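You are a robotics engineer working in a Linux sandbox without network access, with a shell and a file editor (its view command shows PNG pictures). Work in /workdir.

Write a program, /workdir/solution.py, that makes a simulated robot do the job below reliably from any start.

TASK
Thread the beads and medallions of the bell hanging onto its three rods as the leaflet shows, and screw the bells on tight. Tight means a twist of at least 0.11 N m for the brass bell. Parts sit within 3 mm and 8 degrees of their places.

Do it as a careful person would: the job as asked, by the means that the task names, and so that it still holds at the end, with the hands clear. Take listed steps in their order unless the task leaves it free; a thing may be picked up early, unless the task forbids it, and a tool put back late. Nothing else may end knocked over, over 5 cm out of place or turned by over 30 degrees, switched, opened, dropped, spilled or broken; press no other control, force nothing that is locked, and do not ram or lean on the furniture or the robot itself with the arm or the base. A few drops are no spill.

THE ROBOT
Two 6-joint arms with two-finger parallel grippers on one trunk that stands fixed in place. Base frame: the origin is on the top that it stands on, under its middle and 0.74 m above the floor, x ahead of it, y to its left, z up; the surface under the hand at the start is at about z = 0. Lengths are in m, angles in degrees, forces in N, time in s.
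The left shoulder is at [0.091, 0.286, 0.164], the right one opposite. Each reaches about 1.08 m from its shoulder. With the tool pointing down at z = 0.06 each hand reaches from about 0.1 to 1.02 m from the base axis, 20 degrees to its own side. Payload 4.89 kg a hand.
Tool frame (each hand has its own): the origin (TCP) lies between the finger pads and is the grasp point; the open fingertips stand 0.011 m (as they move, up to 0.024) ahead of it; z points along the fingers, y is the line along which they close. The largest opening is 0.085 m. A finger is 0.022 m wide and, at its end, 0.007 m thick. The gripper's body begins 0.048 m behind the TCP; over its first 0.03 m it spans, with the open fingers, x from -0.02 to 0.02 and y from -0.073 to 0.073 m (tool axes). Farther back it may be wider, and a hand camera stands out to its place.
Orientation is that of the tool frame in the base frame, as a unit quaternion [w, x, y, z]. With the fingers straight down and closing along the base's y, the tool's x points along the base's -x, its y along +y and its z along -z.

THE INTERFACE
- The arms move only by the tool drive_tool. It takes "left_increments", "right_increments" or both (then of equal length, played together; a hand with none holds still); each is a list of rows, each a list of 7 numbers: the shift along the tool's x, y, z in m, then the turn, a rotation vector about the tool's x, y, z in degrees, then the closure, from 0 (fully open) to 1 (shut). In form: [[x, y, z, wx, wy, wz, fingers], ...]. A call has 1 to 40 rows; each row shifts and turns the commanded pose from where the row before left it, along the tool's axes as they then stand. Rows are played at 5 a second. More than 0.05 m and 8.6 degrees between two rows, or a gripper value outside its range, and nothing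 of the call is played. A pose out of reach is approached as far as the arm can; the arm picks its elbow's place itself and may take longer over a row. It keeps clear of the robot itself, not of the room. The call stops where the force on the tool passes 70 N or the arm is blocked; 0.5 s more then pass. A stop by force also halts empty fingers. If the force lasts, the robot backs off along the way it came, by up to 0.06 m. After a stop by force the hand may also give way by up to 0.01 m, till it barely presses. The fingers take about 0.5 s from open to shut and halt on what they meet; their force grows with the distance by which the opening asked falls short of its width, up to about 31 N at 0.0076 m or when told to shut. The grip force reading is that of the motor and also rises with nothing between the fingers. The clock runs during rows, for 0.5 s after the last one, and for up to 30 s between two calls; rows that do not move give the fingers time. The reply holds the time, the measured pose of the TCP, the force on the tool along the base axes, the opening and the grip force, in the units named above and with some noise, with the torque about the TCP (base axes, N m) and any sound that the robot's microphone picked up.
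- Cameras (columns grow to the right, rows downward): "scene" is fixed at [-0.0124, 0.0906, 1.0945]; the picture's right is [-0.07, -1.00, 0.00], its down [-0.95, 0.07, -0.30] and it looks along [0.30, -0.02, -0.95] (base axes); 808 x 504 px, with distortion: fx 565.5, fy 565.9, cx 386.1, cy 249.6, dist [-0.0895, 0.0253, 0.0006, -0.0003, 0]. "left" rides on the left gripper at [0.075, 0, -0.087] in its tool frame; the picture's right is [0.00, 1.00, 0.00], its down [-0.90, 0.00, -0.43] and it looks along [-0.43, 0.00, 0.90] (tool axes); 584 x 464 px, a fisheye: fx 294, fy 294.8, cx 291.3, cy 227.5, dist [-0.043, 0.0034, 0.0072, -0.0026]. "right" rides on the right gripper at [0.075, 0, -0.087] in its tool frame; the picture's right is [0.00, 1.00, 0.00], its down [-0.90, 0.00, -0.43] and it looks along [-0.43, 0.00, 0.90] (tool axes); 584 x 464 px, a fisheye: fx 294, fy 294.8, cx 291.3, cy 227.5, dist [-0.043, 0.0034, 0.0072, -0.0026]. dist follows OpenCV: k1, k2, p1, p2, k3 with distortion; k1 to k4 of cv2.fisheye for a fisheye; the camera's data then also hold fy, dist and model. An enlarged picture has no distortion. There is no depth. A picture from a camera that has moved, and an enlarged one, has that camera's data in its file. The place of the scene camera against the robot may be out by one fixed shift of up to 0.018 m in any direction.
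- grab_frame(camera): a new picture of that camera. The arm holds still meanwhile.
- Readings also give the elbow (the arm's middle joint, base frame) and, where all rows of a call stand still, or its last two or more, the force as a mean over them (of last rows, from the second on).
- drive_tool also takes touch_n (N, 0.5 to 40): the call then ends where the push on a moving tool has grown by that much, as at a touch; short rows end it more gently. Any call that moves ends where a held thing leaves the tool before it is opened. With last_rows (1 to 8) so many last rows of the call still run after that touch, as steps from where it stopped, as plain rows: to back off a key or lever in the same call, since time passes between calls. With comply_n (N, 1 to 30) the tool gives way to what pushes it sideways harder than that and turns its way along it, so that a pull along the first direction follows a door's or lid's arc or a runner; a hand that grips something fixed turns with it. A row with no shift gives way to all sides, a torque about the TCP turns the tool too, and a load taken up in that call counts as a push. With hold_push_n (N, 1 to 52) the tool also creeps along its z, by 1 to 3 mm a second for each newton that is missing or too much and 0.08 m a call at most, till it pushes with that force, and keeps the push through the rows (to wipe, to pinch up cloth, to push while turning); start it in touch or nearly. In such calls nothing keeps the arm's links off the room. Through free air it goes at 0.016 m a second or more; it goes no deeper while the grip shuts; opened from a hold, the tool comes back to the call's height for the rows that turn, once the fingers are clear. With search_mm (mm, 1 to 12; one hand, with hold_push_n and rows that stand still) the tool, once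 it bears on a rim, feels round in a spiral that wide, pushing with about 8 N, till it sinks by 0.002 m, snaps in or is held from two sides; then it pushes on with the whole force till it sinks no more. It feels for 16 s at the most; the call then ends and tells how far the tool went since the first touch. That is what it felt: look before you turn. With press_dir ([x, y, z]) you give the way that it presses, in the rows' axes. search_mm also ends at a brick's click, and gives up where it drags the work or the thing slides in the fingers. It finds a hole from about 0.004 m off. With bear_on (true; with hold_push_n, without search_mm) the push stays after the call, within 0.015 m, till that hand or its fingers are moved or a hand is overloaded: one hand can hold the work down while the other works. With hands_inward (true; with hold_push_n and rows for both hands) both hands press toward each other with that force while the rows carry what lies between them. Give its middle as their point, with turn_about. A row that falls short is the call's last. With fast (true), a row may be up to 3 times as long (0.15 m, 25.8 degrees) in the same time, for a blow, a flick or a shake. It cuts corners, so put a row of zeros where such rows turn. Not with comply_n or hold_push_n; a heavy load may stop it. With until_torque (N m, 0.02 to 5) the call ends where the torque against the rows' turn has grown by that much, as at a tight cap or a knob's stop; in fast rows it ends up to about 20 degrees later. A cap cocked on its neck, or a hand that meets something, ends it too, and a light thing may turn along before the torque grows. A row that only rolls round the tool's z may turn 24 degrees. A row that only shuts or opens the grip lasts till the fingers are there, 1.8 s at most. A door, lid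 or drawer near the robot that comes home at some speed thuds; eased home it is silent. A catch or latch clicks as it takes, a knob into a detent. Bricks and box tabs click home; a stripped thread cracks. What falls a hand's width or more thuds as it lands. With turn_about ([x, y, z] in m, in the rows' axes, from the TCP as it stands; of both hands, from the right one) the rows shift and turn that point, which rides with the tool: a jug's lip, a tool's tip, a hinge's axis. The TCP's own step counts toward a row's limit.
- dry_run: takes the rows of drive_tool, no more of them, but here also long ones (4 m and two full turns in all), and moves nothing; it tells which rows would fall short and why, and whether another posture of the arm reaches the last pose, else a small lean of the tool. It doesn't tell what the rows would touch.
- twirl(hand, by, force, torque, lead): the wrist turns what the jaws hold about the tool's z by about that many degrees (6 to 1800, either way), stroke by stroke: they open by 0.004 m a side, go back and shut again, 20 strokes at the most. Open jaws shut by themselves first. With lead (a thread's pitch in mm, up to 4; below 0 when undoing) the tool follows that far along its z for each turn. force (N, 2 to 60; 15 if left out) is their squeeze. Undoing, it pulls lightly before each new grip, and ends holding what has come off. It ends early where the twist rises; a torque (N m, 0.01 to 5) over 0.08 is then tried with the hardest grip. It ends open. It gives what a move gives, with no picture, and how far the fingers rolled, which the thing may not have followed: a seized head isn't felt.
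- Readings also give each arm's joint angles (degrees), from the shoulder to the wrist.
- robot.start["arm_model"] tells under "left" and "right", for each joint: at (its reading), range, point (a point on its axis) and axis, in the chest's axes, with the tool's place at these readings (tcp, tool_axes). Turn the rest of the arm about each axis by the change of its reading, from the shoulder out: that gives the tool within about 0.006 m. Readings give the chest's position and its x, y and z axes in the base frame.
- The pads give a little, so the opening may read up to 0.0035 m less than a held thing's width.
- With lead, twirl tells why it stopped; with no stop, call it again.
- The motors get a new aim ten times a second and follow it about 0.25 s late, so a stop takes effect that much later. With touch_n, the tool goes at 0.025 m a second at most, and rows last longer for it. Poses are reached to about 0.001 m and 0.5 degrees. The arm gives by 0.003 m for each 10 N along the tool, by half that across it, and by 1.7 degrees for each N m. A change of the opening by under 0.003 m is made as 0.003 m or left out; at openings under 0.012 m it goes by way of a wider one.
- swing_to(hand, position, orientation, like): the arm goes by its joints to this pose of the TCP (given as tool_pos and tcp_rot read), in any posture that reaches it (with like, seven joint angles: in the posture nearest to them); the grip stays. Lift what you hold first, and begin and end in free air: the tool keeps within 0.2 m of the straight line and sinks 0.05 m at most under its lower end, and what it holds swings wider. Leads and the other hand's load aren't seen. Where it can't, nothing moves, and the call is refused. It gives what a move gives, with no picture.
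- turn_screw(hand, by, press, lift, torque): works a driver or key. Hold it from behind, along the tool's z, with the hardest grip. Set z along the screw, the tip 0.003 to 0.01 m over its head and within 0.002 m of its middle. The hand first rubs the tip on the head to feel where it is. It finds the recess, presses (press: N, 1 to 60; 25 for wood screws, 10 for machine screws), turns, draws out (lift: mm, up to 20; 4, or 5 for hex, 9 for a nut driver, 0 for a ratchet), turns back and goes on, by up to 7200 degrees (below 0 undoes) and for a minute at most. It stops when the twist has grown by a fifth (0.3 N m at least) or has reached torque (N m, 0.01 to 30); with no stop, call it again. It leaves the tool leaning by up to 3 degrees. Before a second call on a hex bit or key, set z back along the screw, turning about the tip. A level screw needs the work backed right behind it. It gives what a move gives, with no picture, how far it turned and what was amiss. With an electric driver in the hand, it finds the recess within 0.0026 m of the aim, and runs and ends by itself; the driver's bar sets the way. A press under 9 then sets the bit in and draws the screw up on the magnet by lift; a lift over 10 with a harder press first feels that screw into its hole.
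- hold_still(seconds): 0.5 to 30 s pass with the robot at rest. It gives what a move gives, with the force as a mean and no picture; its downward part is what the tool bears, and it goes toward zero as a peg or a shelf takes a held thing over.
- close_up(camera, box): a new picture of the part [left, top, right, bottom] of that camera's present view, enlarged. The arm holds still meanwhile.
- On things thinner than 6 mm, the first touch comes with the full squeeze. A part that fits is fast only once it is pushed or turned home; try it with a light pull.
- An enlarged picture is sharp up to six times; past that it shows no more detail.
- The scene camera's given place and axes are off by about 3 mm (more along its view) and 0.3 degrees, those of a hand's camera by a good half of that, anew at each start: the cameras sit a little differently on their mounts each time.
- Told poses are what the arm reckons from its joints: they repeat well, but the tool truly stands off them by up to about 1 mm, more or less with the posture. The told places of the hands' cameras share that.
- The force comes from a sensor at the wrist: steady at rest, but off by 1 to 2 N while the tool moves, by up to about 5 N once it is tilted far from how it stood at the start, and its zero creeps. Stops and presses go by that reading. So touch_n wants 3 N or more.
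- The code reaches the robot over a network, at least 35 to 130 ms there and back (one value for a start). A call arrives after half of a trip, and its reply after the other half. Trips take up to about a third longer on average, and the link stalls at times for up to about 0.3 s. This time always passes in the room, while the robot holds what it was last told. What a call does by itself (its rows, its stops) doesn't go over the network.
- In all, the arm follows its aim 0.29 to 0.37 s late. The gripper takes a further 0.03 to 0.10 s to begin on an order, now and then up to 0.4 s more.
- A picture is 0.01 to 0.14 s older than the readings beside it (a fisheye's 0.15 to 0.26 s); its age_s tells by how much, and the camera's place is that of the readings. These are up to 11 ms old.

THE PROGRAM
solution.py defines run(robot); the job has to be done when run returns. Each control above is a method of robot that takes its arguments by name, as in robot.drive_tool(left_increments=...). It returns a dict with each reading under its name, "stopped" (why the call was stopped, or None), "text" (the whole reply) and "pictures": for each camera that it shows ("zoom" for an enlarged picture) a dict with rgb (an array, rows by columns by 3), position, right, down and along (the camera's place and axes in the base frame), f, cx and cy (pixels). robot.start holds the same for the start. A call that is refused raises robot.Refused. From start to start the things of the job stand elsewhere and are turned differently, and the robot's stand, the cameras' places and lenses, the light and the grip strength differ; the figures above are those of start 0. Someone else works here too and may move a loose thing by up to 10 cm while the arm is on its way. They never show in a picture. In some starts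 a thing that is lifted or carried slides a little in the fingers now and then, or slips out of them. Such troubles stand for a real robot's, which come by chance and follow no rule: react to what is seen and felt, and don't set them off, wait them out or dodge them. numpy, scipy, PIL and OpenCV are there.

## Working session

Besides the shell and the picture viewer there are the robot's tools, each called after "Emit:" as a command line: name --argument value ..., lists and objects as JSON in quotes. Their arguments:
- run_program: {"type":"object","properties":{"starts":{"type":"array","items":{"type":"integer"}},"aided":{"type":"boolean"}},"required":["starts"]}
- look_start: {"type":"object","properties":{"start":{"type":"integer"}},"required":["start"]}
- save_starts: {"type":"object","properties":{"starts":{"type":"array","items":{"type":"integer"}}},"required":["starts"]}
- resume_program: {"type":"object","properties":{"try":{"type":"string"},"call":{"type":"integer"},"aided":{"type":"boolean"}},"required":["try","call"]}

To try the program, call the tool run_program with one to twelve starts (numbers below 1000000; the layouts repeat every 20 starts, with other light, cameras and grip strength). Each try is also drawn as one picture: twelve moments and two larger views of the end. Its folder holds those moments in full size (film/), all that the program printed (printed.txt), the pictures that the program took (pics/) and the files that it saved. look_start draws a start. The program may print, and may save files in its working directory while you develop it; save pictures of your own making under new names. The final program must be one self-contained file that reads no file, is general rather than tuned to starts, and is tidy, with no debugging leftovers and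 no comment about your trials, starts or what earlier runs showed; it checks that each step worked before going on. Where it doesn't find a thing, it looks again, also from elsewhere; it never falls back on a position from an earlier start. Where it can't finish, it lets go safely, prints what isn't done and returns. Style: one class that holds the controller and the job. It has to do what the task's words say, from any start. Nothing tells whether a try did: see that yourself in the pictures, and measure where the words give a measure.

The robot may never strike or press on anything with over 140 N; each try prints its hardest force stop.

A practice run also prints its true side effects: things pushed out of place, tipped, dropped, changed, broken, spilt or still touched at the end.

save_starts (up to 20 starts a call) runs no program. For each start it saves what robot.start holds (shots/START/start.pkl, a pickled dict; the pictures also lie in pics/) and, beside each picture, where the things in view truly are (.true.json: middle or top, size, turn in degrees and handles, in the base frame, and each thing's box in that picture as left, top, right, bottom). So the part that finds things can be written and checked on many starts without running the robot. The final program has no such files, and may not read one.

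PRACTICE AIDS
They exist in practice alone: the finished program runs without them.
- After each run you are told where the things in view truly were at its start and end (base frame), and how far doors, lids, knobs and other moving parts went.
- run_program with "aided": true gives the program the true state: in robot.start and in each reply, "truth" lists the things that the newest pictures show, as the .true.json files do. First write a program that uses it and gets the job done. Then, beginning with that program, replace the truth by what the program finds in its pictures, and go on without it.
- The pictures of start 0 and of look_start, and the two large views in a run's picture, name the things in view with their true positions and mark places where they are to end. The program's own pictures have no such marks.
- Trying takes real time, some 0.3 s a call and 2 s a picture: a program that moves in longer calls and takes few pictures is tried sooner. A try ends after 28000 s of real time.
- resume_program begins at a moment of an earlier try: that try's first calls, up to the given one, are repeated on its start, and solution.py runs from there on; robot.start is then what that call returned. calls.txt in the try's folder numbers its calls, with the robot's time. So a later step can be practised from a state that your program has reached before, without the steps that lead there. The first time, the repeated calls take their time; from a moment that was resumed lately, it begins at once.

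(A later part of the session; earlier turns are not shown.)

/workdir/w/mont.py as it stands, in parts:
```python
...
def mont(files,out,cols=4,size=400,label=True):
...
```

Emit:
run_program --starts '[52,53,54,55,56,57,58,59,60,61,62,63]'

```text
start 52: the program ran to its end; ended at 743 s after 537 calls; force stops 0; side effects: none; picture: runs/024_start52/film.png
truly, at the start (base frame, m): green round bead middle [0.279, 0.271, 0.015], turned -92.0 degrees; blue mirror medallion middle [0.348, -0.337, 0.027], turned -85.0 degrees; yellow barrel bead middle [0.341, 0.269, 0.018], turned -92.0 degrees; yellow barrel bead middle [0.277, 0.205, 0.018], turned -92.0 degrees; orange mirror medallion middle [0.343, -0.271, 0.027], turned -85.0 degrees; pink round bead middle [0.339, 0.203, 0.015], turned -92.0 degrees; green round bead middle [0.275, 0.139, 0.015], turned -92.0 degrees; blue mirror medallion middle [0.353, -0.403, 0.027], turned -85.0 degrees; yellow barrel bead middle [0.337, 0.137, 0.018], turned -92.0 degrees; brass bell middle [0.281, -0.276, 0.024], turned -85.0 degrees; brass bell middle [0.286, -0.342, 0.024], turned -85.0 degrees; brass bell middle [0.291, -0.408, 0.024], turned -85.0 degrees; bell hanging leaflet middle [0.58, -0.311, 0.133], turned -100.0 degrees; bead tray middle [0.308, 0.204, 0.007], turned -92.0 degrees; hanger bar middle [0.295, -0.08, 0.076], turned -90.0 degrees; bead bar holder middle [0.295, -0.08, 0.014], turned -90.0 degrees
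truly, at the end (base frame, m): green round bead middle [0.295, -0.16, 0.049], turned -95.0 degrees; blue mirror medallion middle [0.296, 0.0, 0.081], turned -91.0 degrees; yellow barrel bead middle [0.295, -0.16, 0.116], turned -92.0 degrees; yellow barrel bead middle [0.296, 0.0, 0.116], turned -93.0 degrees; orange mirror medallion middle [0.295, -0.08, 0.087], turned -90.0 degrees; pink round bead middle [0.295, -0.08, 0.119], turned -95.0 degrees; green round bead middle [0.296, 0.0, 0.049], turned -95.0 degrees; blue mirror medallion middle [0.295, -0.16, 0.081], turned -90.0 degrees; yellow barrel bead middle [0.295, -0.08, 0.052], turned -95.0 degrees; brass bell middle [0.295, 0.0, 0.147], turned -115.0 degrees; brass bell middle [0.295, -0.08, 0.147], turned -128.0 degrees; brass bell middle [0.295, -0.16, 0.147], turned -122.0 degrees

start 53: the program ran to its end; ended at 757 s after 544 calls; force stops 0; side effects: none; picture: runs/024_start53/film.png
truly, at the start (base frame, m): green round bead middle [0.269, 0.256, 0.015], turned -80.0 degrees; blue mirror medallion middle [0.34, -0.345, 0.027], turned -87.0 degrees; yellow barrel bead middle [0.33, 0.267, 0.018], turned -80.0 degrees; yellow barrel bead middle [0.281, 0.191, 0.018], turned -80.0 degrees; orange mirror medallion middle [0.337, -0.279, 0.027], turned -87.0 degrees; pink round bead middle [0.342, 0.202, 0.015], turned -80.0 degrees; green round bead middle [0.292, 0.126, 0.015], turned -80.0 degrees; blue mirror medallion middle [0.344, -0.411, 0.027], turned -87.0 degrees; yellow barrel bead middle [0.353, 0.137, 0.018], turned -80.0 degrees; brass bell middle [0.275, -0.282, 0.024], turned -87.0 degrees; brass bell middle [0.278, -0.348, 0.024], turned -87.0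 degrees; brass bell middle [0.282, -0.414, 0.024], turned -87.0 degrees; bell hanging leaflet middle [0.582, -0.315, 0.133], turned -88.0 degrees; bead tray middle [0.311, 0.197, 0.007], turned -80.0 degrees; hanger bar middle [0.295, -0.08, 0.076], turned -90.0 degrees; bead bar holder middle [0.295, -0.08, 0.014], turned -90.0 degrees
truly, at the end (base frame, m): green round bead middle [0.295, -0.159, 0.049], turned -105.0 degrees; blue mirror medallion middle [0.295, 0.001, 0.081], turned -90.0 degrees; yellow barrel bead middle [0.295, -0.159, 0.116], turned -96.0 degrees; yellow barrel bead middle [0.295, 0.0, 0.116], turned -79.0 degrees; orange mirror medallion middle [0.295, -0.079, 0.087], turned -90.0 degrees; pink round bead middle [0.295, -0.079, 0.119], turned -79.0 degrees; green round bead middle [0.295, 0.0, 0.049], turned -70.0 degrees; blue mirror medallion middle [0.295, -0.159, 0.081], turned -92.0 degrees; yellow barrel bead middle [0.294, -0.08, 0.052], turned -71.0 degrees; brass bell middle [0.295, 0.0, 0.147], turned -110.0 degrees; brass bell middle [0.295, -0.08, 0.147], turned -120.0 degrees; brass bell middle [0.295, -0.16, 0.147], turned -120.0 degrees

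start 54: the program ran to its end; ended at 809 s after 537 calls; force stops 0; side effects: none; picture: runs/024_start54/film.png
truly, at the start (base frame, m): green round bead middle [0.269, 0.256, 0.015], turned -79.0 degrees; blue mirror medallion middle [0.341, -0.343, 0.027], turned -87.0 degrees; yellow barrel bead middle [0.329, 0.268, 0.018], turned -79.0 degrees; yellow barrel bead middle [0.281, 0.191, 0.018], turned -79.0 degrees; orange mirror medallion middle [0.337, -0.277, 0.027], turned -87.0 degrees; pink round bead middle [0.342, 0.203, 0.015], turned -79.0 degrees; green round bead middle [0.293, 0.126, 0.015], turned -79.0 degrees; blue mirror medallion middle [0.345, -0.409, 0.027], turned -87.0 degrees; yellow barrel bead middle [0.354, 0.138, 0.018], turned -79.0 degrees; brass bell middle [0.275, -0.28, 0.024], turned -87.0 degrees; brass bell middle [0.279, -0.346, 0.024], turned -87.0 degrees; brass bell middle [0.283, -0.412, 0.024], turned -87.0 degrees; bead tray middle [0.311, 0.197, 0.007], turned -79.0 degrees; bell hanging leaflet middle [0.553, -0.41, 0.133], turned -94.0 degrees; hanger bar middle [0.295, -0.08, 0.076], turned -90.0 degrees; bead bar holder middle [0.295, -0.08, 0.014], turned -90.0 degrees
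truly, at the end (base frame, m): green round bead middle [0.295, -0.159, 0.049], turned -115.0 degrees; blue mirror medallion middle [0.295, 0.001, 0.081], turned -91.0 degrees; yellow barrel bead middle [0.295, -0.16, 0.116], turned -94.0 degrees; yellow barrel bead middle [0.296, 0.0, 0.116], turned -76.0 degrees; orange mirror medallion middle [0.295, -0.079, 0.087], turned -91.0 degrees; pink round bead middle [0.295, -0.079, 0.119], turned -80.0 degrees; green round bead middle [0.296, 0.0, 0.049], turned -64.0 degrees; blue mirror medallion middle [0.295, -0.16, 0.081], turned -90.0 degrees; yellow barrel bead middle [0.295, -0.08, 0.052], turned -100.0 degrees; brass bell middle [0.295, 0.0, 0.147], turned -113.0 degrees; brass bell middle [0.295, -0.08, 0.147], turned -119.0 degrees; brass bell middle [0.295, -0.16, 0.147], turned -109.0 degrees

start 55: the program ran to its end; ended at 771 s after 534 calls; force stops 0; side effects: none; picture: runs/024_start55/film.png
truly, at the start (base frame, m): green round bead middle [0.279, 0.256, 0.015], turned -90.0 degrees; blue mirror medallion middle [0.344, -0.362, 0.027], turned -94.0 degrees; yellow barrel bead middle [0.341, 0.256, 0.018], turned -90.0 degrees; yellow barrel bead middle [0.279, 0.19, 0.018], turned -90.0 degrees; orange mirror medallion middle [0.348, -0.296, 0.027], turned -94.0 degrees; pink round bead middle [0.341, 0.19, 0.015], turned -90.0 degrees; green round bead middle [0.279, 0.124, 0.015], turned -90.0 degrees; blue mirror medallion middle [0.34, -0.428, 0.027], turned -94.0 degrees; yellow barrel bead middle [0.341, 0.124, 0.018], turned -90.0 degrees; brass bell middle [0.286, -0.292, 0.024], turned -94.0 degrees; brass bell middle [0.282, -0.358, 0.024], turned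 -94.0 degrees; brass bell middle [0.278, -0.424, 0.024], turned -94.0 degrees; bell hanging leaflet middle [0.545, -0.366, 0.133], turned -87.0 degrees; hanger bar middle [0.295, -0.08, 0.076], turned -90.0 degrees; bead bar holder middle [0.295, -0.08, 0.014], turned -90.0 degrees; bell tray middle [0.313, -0.36, 0.007], turned -94.0 degrees
truly, at the end (base frame, m): green round bead middle [0.295, -0.161, 0.049], turned -91.0 degrees; blue mirror medallion middle [0.296, 0.0, 0.081], turned -91.0 degrees; yellow barrel bead middle [0.295, -0.16, 0.116], turned -93.0 degrees; yellow barrel bead middle [0.296, -0.001, 0.116], turned -91.0 degrees; orange mirror medallion middle [0.296, -0.08, 0.087], turned -91.0 degrees; pink round bead middle [0.295, -0.08, 0.119], turned -92.0 degrees; green round bead middle [0.296, 0.0, 0.049], turned -89.0 degrees; blue mirror medallion middle [0.295, -0.16, 0.081], turned -91.0 degrees; yellow barrel bead middle [0.296, -0.081, 0.052], turned -91.0 degrees; brass bell middle [0.295, 0.0, 0.147], turned -119.0 degrees; brass bell middle [0.295, -0.08, 0.147], turned -128.0 degrees; brass bell middle [0.295, -0.16, 0.147], turned -118.0 degrees

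start 56: the program ran to its end; ended at 726 s after 537 calls; force stops 0; side effects: none; picture: runs/024_start56/film.png
truly, at the start (base frame, m): green round bead middle [0.229, 0.254, 0.015], turned -90.0 degrees; blue mirror medallion middle [0.284, -0.354, 0.027], turned -99.0 degrees; yellow barrel bead middle [0.291, 0.255, 0.018], turned -90.0 degrees; yellow barrel bead middle [0.23, 0.188, 0.018], turned -90.0 degrees; orange mirror medallion middle [0.294, -0.289, 0.027], turned -99.0 degrees; pink round bead middle [0.292, 0.189, 0.015], turned -90.0 degrees; green round bead middle [0.23, 0.122, 0.015], turned -90.0 degrees; blue mirror medallion middle [0.274, -0.42, 0.027], turned -99.0 degrees; yellow barrel bead middle [0.292, 0.123, 0.018], turned -90.0 degrees; brass bell middle [0.233, -0.28, 0.024], turned -99.0 degrees; brass bell middle [0.223, -0.345, 0.024], turned -99.0 degrees; brass bell middle [0.213, -0.41, 0.024], turned -99.0 degrees; bell hanging leaflet middle [0.52, -0.355, 0.133], turned -81.0 degrees; hanger bar middle [0.245, -0.08, 0.076], turned -90.0 degrees; bead bar holder middle [0.245, -0.08, 0.014], turned -90.0 degrees
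truly, at the end (base frame, m): green round bead middle [0.246, -0.161, 0.049], turned -89.0 degrees; blue mirror medallion middle [0.246, 0.0, 0.081], turned -91.0 degrees; yellow barrel bead middle [0.246, -0.16, 0.116], turned -91.0 degrees; yellow barrel bead middle [0.246, -0.001, 0.116], turned -90.0 degrees; orange mirror medallion middle [0.245, -0.08, 0.087], turned -90.0 degrees; pink round bead middle [0.246, -0.08, 0.119], turned -90.0 degrees; green round bead middle [0.246, 0.0, 0.049], turned -90.0 degrees; blue mirror medallion middle [0.246, -0.16, 0.081], turned -91.0 degrees; yellow barrel bead middle [0.246, -0.08, 0.052], turned -89.0 degrees; brass bell middle [0.245, 0.0, 0.147], turned -131.0 degrees; brass bell middle [0.245, -0.08, 0.147], turned -140.0 degrees; brass bell middle [0.245, -0.16, 0.147], turned -156.0 degrees

start 57: the program ran to its end; ended at 793 s after 534 calls; force stops 0; side effects: none; picture: runs/024_start57/film.png
truly, at the start (base frame, m): green round bead middle [0.271, 0.245, 0.015], turned -84.0 degrees; blue mirror medallion middle [0.333, -0.362, 0.027], turned -93.0 degrees; yellow barrel bead middle [0.333, 0.252, 0.018], turned -84.0 degrees; yellow barrel bead middle [0.278, 0.18, 0.018], turned -84.0 degrees; orange mirror medallion middle [0.337, -0.296, 0.027], turned -93.0 degrees; pink round bead middle [0.34, 0.186, 0.015], turned -84.0 degrees; green round bead middle [0.286, 0.114, 0.015], turned -84.0 degrees; blue mirror medallion middle [0.329, -0.428, 0.027], turned -93.0 degrees; yellow barrel bead middle [0.347, 0.121, 0.018], turned -84.0 degrees; brass bell middle [0.275, -0.292, 0.024], turned -93.0 degrees; brass bell middle [0.271, -0.358, 0.024], turned -93.0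 degrees; brass bell middle [0.267, -0.424, 0.024], turned -93.0 degrees; bell hanging leaflet middle [0.57, -0.403, 0.133], turned -84.0 degrees; bead tray middle [0.309, 0.183, 0.007], turned -84.0 degrees; hanger bar middle [0.295, -0.08, 0.076], turned -90.0 degrees; bead bar holder middle [0.295, -0.08, 0.014], turned -90.0 degrees
truly, at the end (base frame, m): green round bead middle [0.295, -0.16, 0.049], turned -73.0 degrees; blue mirror medallion middle [0.295, 0.0, 0.081], turned -91.0 degrees; yellow barrel bead middle [0.295, -0.16, 0.116], turned -83.0 degrees; yellow barrel bead middle [0.296, 0.0, 0.116], turned -83.0 degrees; orange mirror medallion middle [0.295, -0.08, 0.087], turned -90.0 degrees; pink round bead middle [0.295, -0.08, 0.119], turned -81.0 degrees; green round bead middle [0.296, 0.0, 0.049], turned -75.0 degrees; blue mirror medallion middle [0.295, -0.16, 0.081], turned -90.0 degrees; yellow barrel bead middle [0.295, -0.081, 0.052], turned -77.0 degrees; brass bell middle [0.295, 0.0, 0.147], turned -126.0 degrees; brass bell middle [0.295, -0.08, 0.147], turned -123.0 degrees; brass bell middle [0.295, -0.16, 0.147], turned -122.0 degrees

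start 58: the program ran to its end; ended at 748 s after 535 calls; force stops 0; side effects: none; picture: runs/024_start58/film.png
truly, at the start (base frame, m): green round bead middle [0.284, 0.249, 0.015], turned -91.0 degrees; blue mirror medallion middle [0.341, -0.35, 0.027], turned -90.0 degrees; yellow barrel bead middle [0.346, 0.248, 0.018], turned -91.0 degrees; yellow barrel bead middle [0.283, 0.183, 0.018], turned -91.0 degrees; orange mirror medallion middle [0.341, -0.284, 0.027], turned -90.0 degrees; pink round bead middle [0.345, 0.182, 0.015], turned -91.0 degrees; green round bead middle [0.282, 0.117, 0.015], turned -91.0 degrees; blue mirror medallion middle [0.341, -0.416, 0.027], turned -90.0 degrees; yellow barrel bead middle [0.344, 0.116, 0.018], turned -91.0 degrees; brass bell middle [0.279, -0.284, 0.024], turned -90.0 degrees; brass bell middle [0.279, -0.35, 0.024], turned -90.0 degrees; brass bell middle [0.279, -0.416, 0.024], turned -90.0 degrees; bell hanging leaflet middle [0.558, -0.309, 0.133], turned -77.0 degrees; hanger bar middle [0.295, -0.08, 0.076], turned -90.0 degrees; bead tray middle [0.314, 0.183, 0.007], turned -91.0 degrees; bead bar holder middle [0.295, -0.08, 0.014], turned -90.0 degrees
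truly, at the end (base frame, m): green round bead middle [0.296, -0.159, 0.049], turned -94.0 degrees; blue mirror medallion middle [0.296, 0.001, 0.081], turned -90.0 degrees; yellow barrel bead middle [0.296, -0.159, 0.116], turned -92.0 degrees; yellow barrel bead middle [0.296, 0.001, 0.116], turned -91.0 degrees; orange mirror medallion middle [0.296, -0.079, 0.087], turned -90.0 degrees; pink round bead middle [0.296, -0.079, 0.119], turned -93.0 degrees; green round bead middle [0.296, 0.0, 0.049], turned -93.0 degrees; blue mirror medallion middle [0.296, -0.159, 0.081], turned -90.0 degrees; yellow barrel bead middle [0.296, -0.08, 0.052], turned -92.0 degrees; brass bell middle [0.295, 0.001, 0.147], turned -124.0 degrees; brass bell middle [0.295, -0.079, 0.147], turned -120.0 degrees; brass bell middle [0.295, -0.159, 0.147], turned -115.0 degrees

start 59: the program ran to its end; ended at 749 s after 531 calls; force stops 0; side effects: none; picture: runs/024_start59/film.png
truly, at the start (base frame, m): green round bead middle [0.263, 0.302, 0.015], turned -80.0 degrees; blue mirror medallion middle [0.344, -0.291, 0.027], turned -89.0 degrees; yellow barrel bead middle [0.324, 0.313, 0.018], turned -80.0 degrees; yellow barrel bead middle [0.274, 0.237, 0.018], turned -80.0 degrees; orange mirror medallion middle [0.342, -0.225, 0.027], turned -89.0 degrees; pink round bead middle [0.335, 0.248, 0.015], turned -80.0 degrees; green round bead middle [0.286, 0.172, 0.015], turned -80.0 degrees; blue mirror medallion middle [0.345, -0.357, 0.027], turned -89.0 degrees; yellow barrel bead middle [0.347, 0.183, 0.018], turned -80.0 degrees; brass bell middle [0.28, -0.226, 0.024], turned -89.0 degrees; brass bell middle [0.282, -0.292, 0.024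], turned -89.0 degrees; brass bell middle [0.283, -0.358, 0.024], turned -89.0 degrees; bell hanging leaflet middle [0.575, -0.291, 0.133], turned -82.0 degrees; bead tray middle [0.305, 0.243, 0.007], turned -80.0 degrees; hanger bar middle [0.295, -0.03, 0.076], turned -90.0 degrees; bead bar holder middle [0.295, -0.03, 0.014], turned -90.0 degrees
truly, at the end (base frame, m): green round bead middle [0.295, -0.11, 0.049], turned -103.0 degrees; blue mirror medallion middle [0.295, 0.05, 0.081], turned -90.0 degrees; yellow barrel bead middle [0.295, -0.11, 0.116], turned -95.0 degrees; yellow barrel bead middle [0.296, 0.05, 0.116], turned -80.0 degrees; orange mirror medallion middle [0.295, -0.03, 0.087], turned -91.0 degrees; pink round bead middle [0.295, -0.03, 0.119], turned -83.0 degrees; green round bead middle [0.295, 0.05, 0.049], turned -67.0 degrees; blue mirror medallion middle [0.295, -0.11, 0.081], turned -90.0 degrees; yellow barrel bead middle [0.296, -0.03, 0.052], turned -102.0 degrees; brass bell middle [0.295, 0.05, 0.147], turned -111.0 degrees; brass bell middle [0.295, -0.03, 0.147], turned -118.0 degrees; brass bell middle [0.295, -0.11, 0.147], turned -111.0 degrees

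start 60: the program ran to its end; ended at 769 s after 552 calls; force stops 0; side effects: none; picture: runs/024_start60/film.png
truly, at the start (base frame, m): green round bead middle [0.285, 0.27, 0.015], turned -90.0 degrees; blue mirror medallion middle [0.341, -0.34, 0.027], turned -95.0 degrees; yellow barrel bead middle [0.347, 0.27, 0.018], turned -90.0 degrees; yellow barrel bead middle [0.285, 0.204, 0.018], turned -90.0 degrees; orange mirror medallion middle [0.346, -0.274, 0.027], turned -95.0 degrees; pink round bead middle [0.347, 0.204, 0.015], turned -90.0 degrees; green round bead middle [0.285, 0.138, 0.015], turned -90.0 degrees; blue mirror medallion middle [0.335, -0.405, 0.027], turned -95.0 degrees; yellow barrel bead middle [0.347, 0.138, 0.018], turned -90.0 degrees; brass bell middle [0.284, -0.269, 0.024], turned -95.0 degrees; brass bell middle [0.279, -0.335, 0.024], turned -95.0 degrees; brass bell middle [0.273, -0.4, 0.024], turned -95.0 degrees; bell hanging leaflet middle [0.55, -0.34, 0.133], turned -91.0 degrees; hanger bar middle [0.295, -0.08, 0.076], turned -90.0 degrees; bead bar holder middle [0.295, -0.08, 0.014], turned -90.0 degrees; bell tray middle [0.31, -0.337, 0.007], turned -95.0 degrees
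truly, at the end (base frame, m): green round bead middle [0.295, -0.16, 0.049], turned -91.0 degrees; blue mirror medallion middle [0.295, 0.001, 0.081], turned -91.0 degrees; yellow barrel bead middle [0.295, -0.16, 0.116], turned -46.0 degrees; yellow barrel bead middle [0.295, 0.001, 0.116], turned -91.0 degrees; orange mirror medallion middle [0.295, -0.079, 0.087], turned -90.0 degrees; pink round bead middle [0.296, -0.079, 0.119], turned -92.0 degrees; green round bead middle [0.295, 0.001, 0.049], turned -88.0 degrees; blue mirror medallion middle [0.295, -0.16, 0.081], turned -91.0 degrees; yellow barrel bead middle [0.295, -0.08, 0.052], turned -90.0 degrees; brass bell middle [0.295, 0.0, 0.147], turned -126.0 degrees; brass bell middle [0.295, -0.08, 0.147], turned -132.0 degrees; brass bell middle [0.295, -0.16, 0.147], turned -130.0 degrees

start 61: the program ran to its end; ended at 769 s after 544 calls; force stops 0; side effects: none; picture: runs/024_start61/film.png
truly, at the start (base frame, m): green round bead middle [0.268, 0.158, 0.015], turned -87.0 degrees; blue mirror medallion middle [0.334, -0.449, 0.027], turned -93.0 degrees; yellow barrel bead middle [0.33, 0.162, 0.018], turned -87.0 degrees; yellow barrel bead middle [0.271, 0.092, 0.018], turned -87.0 degrees; orange mirror medallion middle [0.337, -0.383, 0.027], turned -93.0 degrees; pink round bead middle [0.333, 0.096, 0.015], turned -87.0 degrees; green round bead middle [0.275, 0.027, 0.015], turned -87.0 degrees; blue mirror medallion middle [0.33, -0.515, 0.027], turned -93.0 degrees; yellow barrel bead middle [0.337, 0.03, 0.018], turned -87.0 degrees; brass bell middle [0.275, -0.38, 0.024], turned -93.0 degrees; brass bell middle [0.272, -0.446, 0.024], turned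 -93.0 degrees; brass bell middle [0.268, -0.512, 0.024], turned -93.0 degrees; bead tray middle [0.302, 0.094, 0.007], turned -87.0 degrees
truly, at the end (base frame, m): green round bead middle [0.296, -0.26, 0.049], turned -80.0 degrees; blue mirror medallion middle [0.295, -0.1, 0.081], turned -90.0 degrees; yellow barrel bead middle [0.295, -0.26, 0.116], turned -59.0 degrees; yellow barrel bead middle [0.295, -0.1, 0.116], turned -87.0 degrees; orange mirror medallion middle [0.296, -0.18, 0.087], turned -90.0 degrees; pink round bead middle [0.296, -0.18, 0.119], turned -87.0 degrees; green round bead middle [0.295, -0.101, 0.049], turned -83.0 degrees; blue mirror medallion middle [0.295, -0.26, 0.081], turned -90.0 degrees; yellow barrel bead middle [0.296, -0.181, 0.052], turned -84.0 degrees; brass bell middle [0.295, -0.1, 0.147], turned -119.0 degrees; brass bell middle [0.295, -0.18, 0.147], turned -130.0 degrees; brass bell middle [0.295, -0.26, 0.147], turned -120.0 degrees

start 62: the program ran to its end; ended at 762 s after 571 calls; force stops 0; side effects: none; picture: runs/024_start62/film.png
truly, at the start (base frame, m): green round bead middle [0.235, 0.249, 0.015], turned -87.0 degrees; blue mirror medallion middle [0.294, -0.356, 0.027], turned -93.0 degrees; yellow barrel bead middle [0.296, 0.252, 0.018], turned -87.0 degrees; yellow barrel bead middle [0.238, 0.183, 0.018], turned -87.0 degrees; orange mirror medallion middle [0.297, -0.29, 0.027], turned -93.0 degrees; pink round bead middle [0.3, 0.186, 0.015], turned -87.0 degrees; green round bead middle [0.241, 0.117, 0.015], turned -87.0 degrees; blue mirror medallion middle [0.291, -0.422, 0.027], turned -93.0 degrees; yellow barrel bead middle [0.303, 0.12, 0.018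], turned -87.0 degrees; brass bell middle [0.235, -0.287, 0.024], turned -93.0 degrees; brass bell middle [0.232, -0.353, 0.024], turned -93.0 degrees; brass bell middle [0.229, -0.419, 0.024], turned -93.0 degrees; bell hanging leaflet middle [0.535, -0.346, 0.133], turned -83.0 degrees; hanger bar middle [0.245, -0.08, 0.076], turned -90.0 degrees; bead bar holder middle [0.245, -0.08, 0.014], turned -90.0 degrees; bead tray middle [0.269, 0.184, 0.007], turned -87.0 degrees
truly, at the end (base frame, m): green round bead middle [0.245, -0.159, 0.049], turned -90.0 degrees; blue mirror medallion middle [0.246, 0.0, 0.081], turned -91.0 degrees; yellow barrel bead middle [0.245, -0.16, 0.116], turned -132.0 degrees; yellow barrel bead middle [0.246, 0.0, 0.116], turned -88.0 degrees; orange mirror medallion middle [0.245, -0.08, 0.087], turned -90.0 degrees; pink round bead middle [0.245, -0.08, 0.119], turned -88.0 degrees; green round bead middle [0.246, 0.0, 0.049], turned -95.0 degrees; blue mirror medallion middle [0.245, -0.159, 0.081], turned -90.0 degrees; yellow barrel bead middle [0.245, -0.08, 0.052], turned -83.0 degrees; brass bell middle [0.245, 0.0, 0.147], turned -119.0 degrees; brass bell middle [0.245, -0.08, 0.147], turned -130.0 degrees; brass bell middle [0.245, -0.16, 0.147], turned -134.0 degrees

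start 63: the program ran to its end; ended at 819 s after 554 calls; force stops 0; side effects: none; picture: runs/024_start63/film.png
truly, at the start (base frame, m): green round bead middle [0.233, 0.199, 0.015], turned -86.0 degrees; blue mirror medallion middle [0.291, -0.4, 0.027], turned -90.0 degrees; yellow barrel bead middle [0.295, 0.203, 0.018], turned -86.0 degrees; yellow barrel bead middle [0.238, 0.133, 0.018], turned -86.0 degrees; orange mirror medallion middle [0.291, -0.334, 0.027], turned -90.0 degrees; pink round bead middle [0.3, 0.137, 0.015], turned -86.0 degrees; green round bead middle [0.242, 0.067, 0.015], turned -86.0 degrees; blue mirror medallion middle [0.291, -0.466, 0.027], turned -90.0 degrees; yellow barrel bead middle [0.304, 0.071, 0.018], turned -86.0 degrees; brass bell middle [0.229, -0.334, 0.024], turned -90.0 degrees; brass bell middle [0.229, -0.4, 0.024], turned -90.0 degrees; brass bell middle [0.229, -0.466, 0.024], turned -90.0 degrees; bell hanging leaflet middle [0.515, -0.445, 0.133], turned -93.0 degrees; bead tray middle [0.269, 0.135, 0.007], turned -86.0 degrees; bell tray middle [0.26, -0.4, 0.007], turned -90.0 degrees
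truly, at the end (base frame, m): green round bead middle [0.244, -0.209, 0.049], turned -104.0 degrees; blue mirror medallion middle [0.245, -0.049, 0.081], turned -90.0 degrees; yellow barrel bead middle [0.245, -0.209, 0.116], turned -112.0 degrees; yellow barrel bead middle [0.245, -0.049, 0.116], turned -86.0 degrees; orange mirror medallion middle [0.245, -0.129, 0.087], turned -90.0 degrees; pink round bead middle [0.245, -0.129, 0.119], turned -86.0 degrees; green round bead middle [0.246, -0.05, 0.049], turned -82.0 degrees; blue mirror medallion middle [0.244, -0.21, 0.081], turned -91.0 degrees; yellow barrel bead middle [0.244, -0.13, 0.052], turned -86.0 degrees; brass bell middle [0.245, -0.05, 0.147], turned -131.0 degrees; brass bell middle [0.245, -0.13, 0.147], turned -127.0 degrees; brass bell middle [0.245, -0.21, 0.147], turned -99.0 degrees
```

```bash
cd /workdir; md5sum solution.py w/main.py; ls runs/024_start52; for d in runs/024_start*; do echo "$d printed: $(wc -c < $d/printed.txt) bytes"; done; cat runs/024_start52/printed.txt; echo ----; head -30 runs/024_start52/calls.txt | cut -c1-260; echo ...; tail -60 runs/024_start52/calls.txt | cut -c1-260
```

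```text
716ecbedeef3510c42afa406015fea8b  solution.py
716ecbedeef3510c42afa406015fea8b  w/main.py
calls.txt
film
film.png
pics
printed.txt
solution.py
runs/024_start52 printed: 0 bytes
runs/024_start53 printed: 0 bytes
runs/024_start54 printed: 0 bytes
runs/024_start55 printed: 0 bytes
runs/024_start56 printed: 0 bytes
runs/024_start57 printed: 0 bytes
runs/024_start58 printed: 0 bytes
runs/024_start59 printed: 0 bytes
runs/024_start60 printed: 0 bytes
runs/024_start61 printed: 0 bytes
runs/024_start62 printed: 0 bytes
runs/024_start63 printed: 0 bytes
----
1 1.2 s drive_tool
2 3.5 s drive_tool
3 4.5 s drive_tool
4 6.8 s drive_tool
5 7.8 s drive_tool
6 8.9 s hold_still
7 8.9 s grab_frame
8 10.3 s drive_tool
9 11.2 s drive_tool
10 12.3 s hold_still
11 12.4 s close_up
12 12.4 s close_up
13 12.5 s close_up
14 13.4 s drive_tool
15 15.4 s drive_tool
16 16.3 s drive_tool
17 17.3 s hold_still
18 17.4 s close_up
19 17.5 s close_up
20 17.6 s close_up
21 18.4 s drive_tool
22 21.7 s drive_tool
23 22.6 s drive_tool
24 23.6 s hold_still
25 23.7 s close_up
26 23.8 s close_up
27 23.9 s close_up
28 27.9 s drive_tool
29 29.9 s drive_tool
30 31.0 s hold_still
...
478 635.6 s close_up
479 636.9 s drive_tool
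480 637.7 s drive_tool
481 639.4 s drive_tool
482 642.4 s drive_tool
483 643.7 s drive_tool
484 644.7 s drive_tool
485 648.2 s drive_tool
486 649.2 s hold_still
487 649.3 s close_up
488 654.1 s drive_tool
489 655.0 s drive_tool
490 657.0 s drive_tool
491 658.9 s drive_tool
492 662.5 s drive_tool
493 664.3 s drive_tool
494 667.5 s drive_tool
495 669.6 s drive_tool
496 672.8 s drive_tool
497 674.1 s drive_tool
498 677.3 s drive_tool
499 679.1 s drive_tool
500 683.2 s drive_tool
501 684.4 s drive_tool
502 687.7 s drive_tool
503 689.5 s drive_tool
504 694.0 s drive_tool
505 695.2 s drive_tool
506 698.7 s drive_tool
507 700.5 s drive_tool
508 704.2 s drive_tool
509 705.4 s drive_tool
510 708.7 s drive_tool
511 710.4 s drive_tool
512 711.7 s drive_tool
513 713.0 s drive_tool
514 714.2 s drive_tool
515 715.3 s hold_still
516 717.1 s drive_tool
517 718.0 s drive_tool
518 718.8 s drive_tool
519 719.6 s drive_tool
520 720.5 s drive_tool
521 721.3 s drive_tool
522 722.6 s drive_tool
523 723.8 s drive_tool
524 727.9 s drive_tool
525 728.9 s hold_still
526 729.0 s close_up
527 730.8 s drive_tool
528 731.9 s hold_still
529 731.9 s close_up
530 734.0 s drive_tool
531 735.0 s hold_still
532 735.1 s close_up
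533 736.8 s drive_tool
534 737.9 s hold_still
535 737.9 s close_up
536 740.0 s drive_tool
537 743.0 s drive_tool
```

View /workdir/runs/024_start62/film.png

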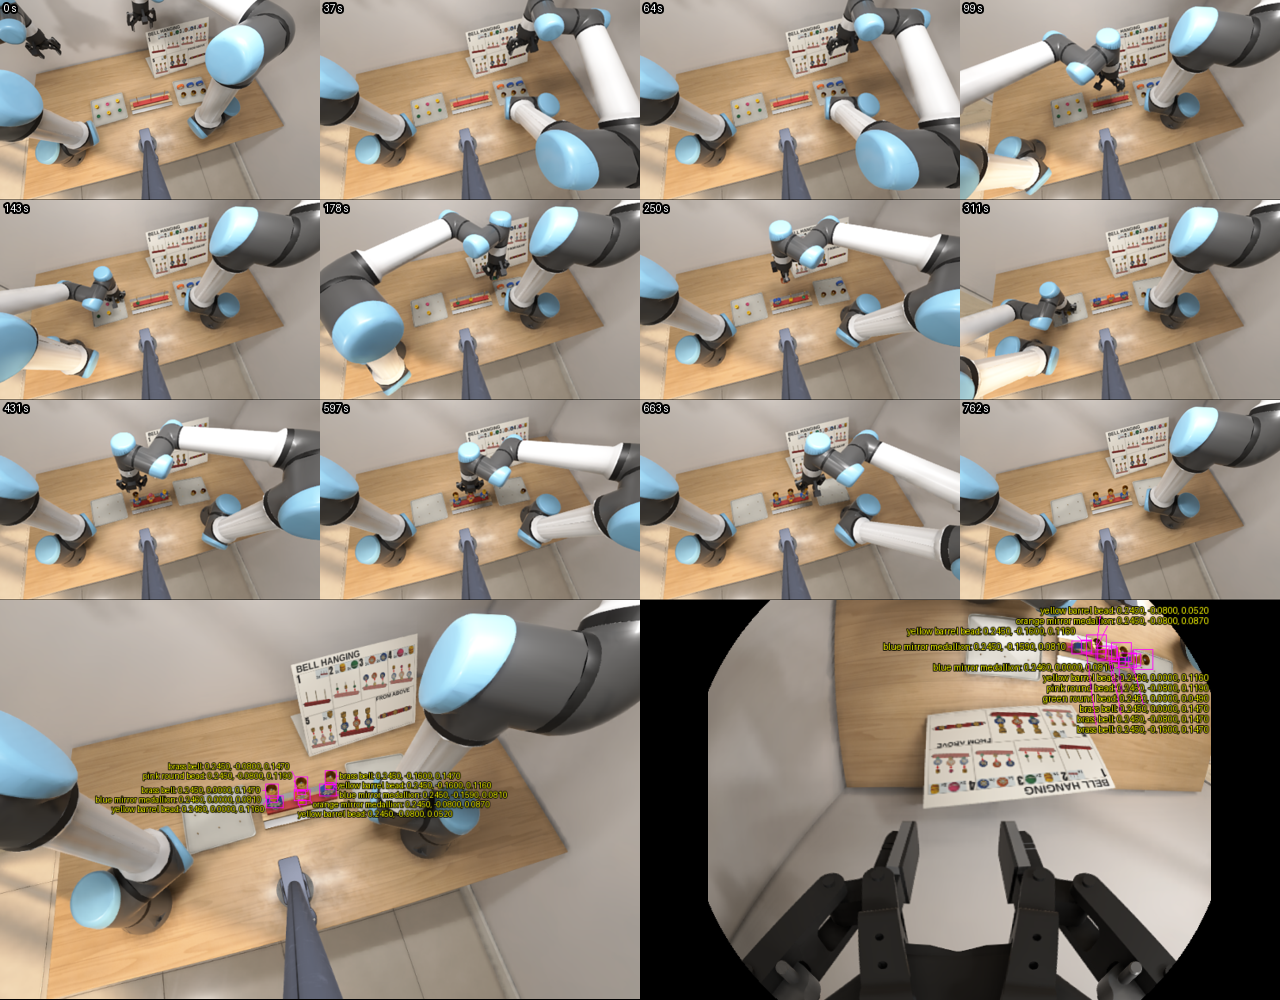

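```bash
cd /workdir; python3 - <<'E'
import glob,re,collections
for d in sorted(glob.glob('runs/024_start*')):
    L=[l.rstrip('\n') for l in open(d+'/calls.txt')]
    rows=[(int(l.split()[0]),float(l.split()[1]),l.split()[3],' '.join(l.split()[4:])) for l in L if l and l[0].isdigit()]
    c=collections.Counter(r[2] for r in rows)
    long_rests=[(b[0],b[1]) for a,b in zip(rows,rows[1:]) if b[2]=='hold_still' and b[1]-a[1]>2.0]
    grabs=[(r[0],r[1]) for r in rows if r[2]=='grab_frame']
    notes=[(r[0],r[1],r[3][:90]) for r in rows if r[3]]
    print(d[-7:],dict(c)); print('   rests>2s',long_rests,' frames',grabs); print('   notes',notes)
E
ls runs/024_start62/pics | head -8; ls runs/024_start62/pics | wc -l; for d in runs/024_start*; do cmp $d/solution.py solution.py; done
```

```text
start52 {'drive_tool': 323, 'hold_still': 57, 'grab_frame': 4, 'close_up': 96, 'dry_run': 57}
   rests>2s []  frames [(7, 8.9), (31, 31.1), (52, 69.1), (73, 88.7)]
   notes []
start53 {'drive_tool': 325, 'hold_still': 57, 'grab_frame': 4, 'close_up': 101, 'dry_run': 57}
   rests>2s []  frames [(7, 9.1), (31, 31.1), (57, 82.5), (78, 101.0)]
   notes []
start54 {'drive_tool': 322, 'hold_still': 57, 'grab_frame': 4, 'close_up': 97, 'dry_run': 57}
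   rests>2s []  frames [(7, 9.2), (31, 32.6), (53, 75.5), (74, 95.7)]
   notes []
start55 {'drive_tool': 317, 'hold_still': 57, 'grab_frame': 4, 'close_up': 99, 'dry_run': 57}
   rests>2s []  frames [(6, 8.4), (30, 31.5), (54, 76.4), (75, 95.9)]
   notes []
start56 {'drive_tool': 321, 'hold_still': 57, 'grab_frame': 4, 'close_up': 97, 'dry_run': 58}
   rests>2s []  frames [(7, 8.3), (31, 30.4), (53, 73.9), (74, 91.8)]
   notes []
start57 {'drive_tool': 319, 'hold_still': 57, 'grab_frame': 4, 'close_up': 97, 'dry_run': 57}
   rests>2s []  frames [(7, 9.0), (31, 33.7), (53, 74.7), (74, 94.8)]
   notes []
start58 {'drive_tool': 320, 'hold_still': 57, 'grab_frame': 4, 'close_up': 97, 'dry_run': 57}
   rests>2s []  frames [(6, 7.7), (30, 30.1), (52, 71.6), (73, 90.5)]
   notes []
start59 {'drive_tool': 318, 'hold_still': 57, 'grab_frame': 4, 'close_up': 95, 'dry_run': 57}
   rests>2s []  frames [(7, 8.6), (31, 31.7), (51, 68.7), (72, 86.8)]
   notes []
start60 {'drive_tool': 332, 'hold_still': 58, 'grab_frame': 4, 'close_up': 101, 'dry_run': 57}
   rests>2s []  frames [(7, 8.7), (31, 30.8), (57, 83.3), (78, 101.8)]
   notes []
start61 {'drive_tool': 323, 'hold_still': 58, 'grab_frame': 4, 'close_up': 102, 'dry_run': 57}
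   rests>2s []  frames [(5, 10.2), (29, 33.5), (58, 89.2), (79, 108.3)]
   notes []
start62 {'drive_tool': 324, 'hold_still': 57, 'grab_frame': 4, 'close_up': 100, 'dry_run': 86}
   rests>2s []  frames [(7, 8.7), (31, 30.8), (56, 84.3), (77, 102.9)]
   notes []
start63 {'drive_tool': 332, 'hold_still': 58, 'grab_frame': 4, 'close_up': 102, 'dry_run': 58}
   rests>2s []  frames [(7, 9.9), (31, 34.3), (56, 87.0), (77, 107.5)]
   notes []
000_left.json
000_left.png
000_right.json
000_right.png
000_scene.json
000_scene.png
008_right.json
008_right.png
214
```

```bash
cd /workdir; python3 - <<'E'
import glob,re,itertools
def seq(d):
    rows=[(int(l.split()[0]),float(l.split()[1]),l.split()[3]) for l in open(d+'/calls.txt') if l[0].isdigit()]
    return rows
S={'drive_tool':'d','hold_still':'H','grab_frame':'G','close_up':'c','dry_run':'r'}
def segs(d):
    rows=seq(d); out=[]; cur=[]
    for r in rows:
        if r[2]=='hold_still' and cur: out.append(cur); cur=[]
        cur.append(r)
    out.append(cur)
    return [(s[0][0],''.join(f'{k}{len(list(g))}' for k,g in itertools.groupby(S[r[2]] for r in s))) for s in out]
for n in (59,60,61,62,63):
    print(n,' '.join(f'{a}:{b[2:]}' for a,b in segs(f'runs/024_start{n}')[10:])); print()
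E
```

```text
59 82:c1r1d6r3d2 96:c2d6 105:c1r1d2 110:c1r1d4r3d2 122:c2d6 131:c1r1d2 136:c1r1d4r3d2 148:c2d6 157:c1d2r1d2 164:c1r1d4r2d2 175:c2d6 184:c1r1d2 189:c1r1d4r2d2 200:c2d6 209:c1r1d2 214:c1r1d4r2d2 225:c2d6 234:c1d2r1d2 241:c1r1d4r3d2 253:c2d6 262:c1r1d2 267:c1r1d4r3d2 279:c2d6 288:c1r1d2 293:c1r1d4r3d2 305:c2d6 314:c1d1 317:c1d2r1d2 324:c1r1d4r3d2 336:c2d7 346:c1d27 375:d7 383:c1d1 386:c1r1d2 391:c1r1d4r3d2 403:c2d7 413:c1d27 442:d8 451:c1d1 454:c1r1d2 459:c1r1d6r3d2 473:c2d7 483:c1d27 512:d6 519:c1d1 522:c1d1 525:c1d1 528:c1d2

60 88:c1r1d4r3d2 100:c2d6 109:c1r1d2 114:c1r1d4r3d2 126:c2d6 135:c1r1d2 140:c1r1d4r3d2 152:c2d6 161:c1d2r1d2 168:c1r1d4r2d2 179:c2d6 188:c1r1d2 193:c1r1d4r2d2 204:c2d6 213:c1r1d2 218:c1r1d4r2d2 229:c2d6 238:c1d2r1d2 245:c1r1d4r3d2 257:c2d6 266:c1r1d2 271:c1r1d4r3d2 283:c2d6 292:c1r1d2 297:c1r1d4r3d2 309:c2d6 318:c1d1 321:c1d2r1d2 328:c1r1d4r3d2 340:c2d7 350:c1d27 379:d10 390:c1d1 393:c1r1d2 398:c1r1d4r3d2 410:c2d7 420:c1d23 445:d12 458:d10 469:c1d1 472:c1r1d2 477:c1r1d6r3d2 491:c2d7 501:c1d27 530:d9 540:c1d1 543:c1d1 546:c1d1 549:c1d2

61 78:G1c6r1d2 89:c1r1d4r3d2 101:c2d6 110:c1r1d2 115:c1r1d4r3d2 127:c2d6 136:c1r1d2 141:c1r1d4r3d2 153:c2d7 163:c1d2r1d2 170:c1r1d4r2d2 181:c2d6 190:c1r1d2 195:c1r1d4r2d2 206:c2d6 215:c1r1d2 220:c1r1d4r2d2 231:c2d6 240:c1d2r1d2 247:c1r1d4r3d2 259:c2d6 268:c1r1d2 273:c1r1d4r3d2 285:c2d6 294:c1r1d2 299:c1r1d4r3d2 311:c2d7 321:c1d1 324:c1d2r1d2 331:c1r1d6r3d2 345:c2d7 355:c1d27 384:d8 393:c1d1 396:c1r1d2 401:c1r1d4r3d2 413:c2d7 423:c1d27 452:d9 462:c1d1 465:c1r1d2 470:c1r1d6r3d2 484:c2d7 494:c1d27 523:d8 532:c1d1 535:c1d1 538:c1d1 541:c1d2

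62 87:c1r1d4r3d2 99:c2d6 108:c1r1d2 113:c1r1d4r3d2 125:c2d6 134:c1r16d2 154:c1r15d4r3d2 180:c2d6 189:c1d2r1d2 196:c1r1d4r2d2 207:c2d6 216:c1r1d2 221:c1r1d4r2d2 232:c2d6 241:c1r1d2 246:c1r1d4r2d2 257:c2d6 266:c1d2r1d2 273:c1r1d4r3d2 285:c2d6 294:c1r1d2 299:c1r1d4r3d2 311:c2d6 320:c1r1d2 325:c1r1d4r3d2 337:c2d6 346:c1d1 349:c1d2r1d2 356:c1r1d6r3d2 370:c2d7 380:c1d27 409:d10 420:c1d1 423:c1r1d2 428:c1r1d4r3d2 440:c2d7 450:c1d27 479:d9 489:c1d1 492:c1r1d2 497:c1r1d6r3d2 511:c2d7 521:c1d27 550:d8 559:c1d1 562:c1d1 565:c1d1 568:c1d2

63 87:c1r1d4r3d2 99:c2d6 108:c1r1d2 113:c1r1d4r3d2 125:c2d6 134:c1r1d2 139:c1r1d4r3d2 151:c2d7 161:c1d3r1d2 169:c1r1d4r2d2 180:c2d6 189:c1r1d2 194:c1r1d4r2d2 205:c2d7 215:c2d6 224:c1r1d2 229:c1r1d4r2d2 240:c2d6 249:c1d2r1d2 256:c1r1d4r3d2 268:c2d6 277:c1r1d2 282:c1r1d4r3d2 294:c2d6 303:c1r1d2 308:c1r1d4r3d2 320:c2d7 330:c1d1 333:c1d2r2d2 341:c1r1d6r3d2 355:c2d7 365:c1d27 394:d8 403:c1d1 406:c1r1d2 411:c1r1d4r3d2 423:c2d7 433:c1d27 462:d9 472:c1d1 475:c1r1d2 480:c1r1d6r3d2 494:c2d7 504:c1d27 533:d8 542:c1d1 545:c1d1 548:c1d1 551:c1d2
```

```bash
cd /workdir; sed -n 203,226p runs/024_start63/calls.txt | tr '\n' ';'; echo; sed -n 440,470p runs/024_start60/calls.txt | tr '\n' ';'; echo; sed -n 28,60p runs/024_start61/calls.txt | tr '\n' ';'; echo; ls runs/024_start63/pics | grep png | sed -n 52,66p | tr '\n' ' '; echo; ls runs/024_start60/pics | grep png | tail -14 | tr '\n' ' '; echo
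diff <(sed -n '/def wind_back/,/def prepare/p' w/main_v2.py) <(sed -n '/def wind_back/,/def prepare/p' solution.py) && echo "screwing code same as in the logged runs"; cat w/mont.py
```

```text
203 265.0 s drive_tool;204 266.0 s drive_tool;205 267.2 s hold_still;206 267.3 s close_up;207 267.6 s close_up;208 268.9 s drive_tool;209 269.9 s drive_tool;210 271.6 s drive_tool;211 272.6 s drive_tool;212 273.6 s drive_tool;213 274.8 s drive_tool;214 275.8 s drive_tool;215 276.9 s hold_still;216 277.0 s close_up;217 277.3 s close_up;218 278.6 s drive_tool;219 279.6 s drive_tool;220 283.8 s drive_tool;221 285.2 s drive_tool;222 286.8 s drive_tool;223 290.0 s drive_tool;224 291.1 s hold_still;225 291.2 s close_up;226 292.0 s dry_run;
440 592.3 s drive_tool;441 594.3 s drive_tool;442 595.7 s drive_tool;443 597.0 s drive_tool;444 598.3 s drive_tool;445 599.4 s hold_still;446 601.2 s drive_tool;447 602.1 s drive_tool;448 603.0 s drive_tool;449 603.9 s drive_tool;450 604.8 s drive_tool;451 606.0 s drive_tool;452 607.1 s drive_tool;453 608.2 s drive_tool;454 609.9 s drive_tool;455 613.3 s drive_tool;456 614.6 s drive_tool;457 617.5 s drive_tool;458 618.5 s hold_still;459 620.6 s drive_tool;460 621.5 s drive_tool;461 622.4 s drive_tool;462 623.3 s drive_tool;463 624.1 s drive_tool;464 625.0 s drive_tool;465 625.9 s drive_tool;466 627.2 s drive_tool;467 628.3 s drive_tool;468 632.1 s drive_tool;469 633.2 s hold_still;470 633.2 s close_up;
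28 33.5 s hold_still;29 33.5 s grab_frame;30 33.6 s close_up;31 36.5 s close_up;32 39.9 s close_up;33 42.5 s close_up;34 45.9 s close_up;35 49.0 s close_up;36 51.9 s close_up;37 54.6 s close_up;38 56.6 s close_up;39 57.0 s close_up;40 57.4 s close_up;41 57.7 s close_up;42 60.0 s close_up;43 62.6 s close_up;44 65.0 s close_up;45 69.5 s close_up;46 71.7 s close_up;47 72.2 s close_up;48 73.8 s close_up;49 74.4 s close_up;50 76.0 s drive_tool;51 78.3 s drive_tool;52 79.4 s hold_still;53 79.4 s close_up;54 82.0 s drive_tool;55 86.5 s drive_tool;56 88.0 s drive_tool;57 89.1 s hold_still;58 89.2 s grab_frame;59 89.2 s close_up;60 89.3 s close_up;
119_zoom.png 120_zoom.png 130_zoom.png 136_zoom.png 149_zoom.png 150_zoom.png 159_zoom.png 165_zoom.png 178_zoom.png 179_zoom.png 189_zoom.png 198_zoom.png 210_zoom.png 211_zoom.png 220_zoom.png 
444_zoom.png 457_zoom.png 458_zoom.png 467_zoom.png 519_zoom.png 522_zoom.png 527_zoom.png 542_zoom.png 543_zoom.png 552_zoom.png 593_zoom.png 596_zoom.png 600_zoom.png 603_zoom.png 
screwing code same as in the logged runs
import sys,cv2,numpy as np
def mont(files,out,cols=4,size=400,label=True):
    ims=[]
    for f in files:
        im=cv2.imread(f) if isinstance(f,str) else f
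        s=size/im.shape[1]; im=cv2.resize(im,None,fx=s,fy=s,interpolation=cv2.INTER_AREA if s<1 else cv2.INTER_CUBIC)
        if label and isinstance(f,str): cv2.putText(im,f.split('/')[-1][:-4],(4,14),0,0.45,(255,0,255),1)
        ims.append(im)
    h=max(i.shape[0] for i in ims); ims=[cv2.copyMakeBorder(i,0,h-i.shape[0],0,size-i.shape[1],0) for i in ims]
    while len(ims)%cols: ims.append(ims[0]*0)
    cv2.imwrite(out,np.vstack([np.hstack(ims[k:k+cols]) for k in range(0,len(ims),cols)]))
if __name__=='__main__':
    mont(sys.argv[3:],'/workdir/w/a.png',int(sys.argv[1]),int(sys.argv[2]))
```

```bash
cd /workdir; ls runs/024_start63/pics | grep png | sed -n 63,74p | tr '\n' ' '; echo
F=$(ls runs/024_start63/pics/*.png | sed -n 64,70p); python3 w/mont.py 4 320 $F; cp w/a.png w/b.png
python3 - <<'E'
import glob,sys,cv2
sys.path.insert(0,'w')
from mont import mont
ims=[]
for d in sorted(glob.glob('runs/024_start*')):
    for f in sorted(glob.glob(d+'/pics/*_zoom.png'))[-3:]:
        im=cv2.imread(f); cv2.putText(im,d[-2:],(6,40),0,1.4,(255,0,255),3); ims.append(im)
mont(ims,'w/a.png',9,200)
E
```

```text
198_zoom.png 210_zoom.png 211_zoom.png 220_zoom.png 226_zoom.png 238_zoom.png 239_zoom.png 249_zoom.png 250_zoom.png 259_zoom.png 264_zoom.png 276_zoom.png 
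```

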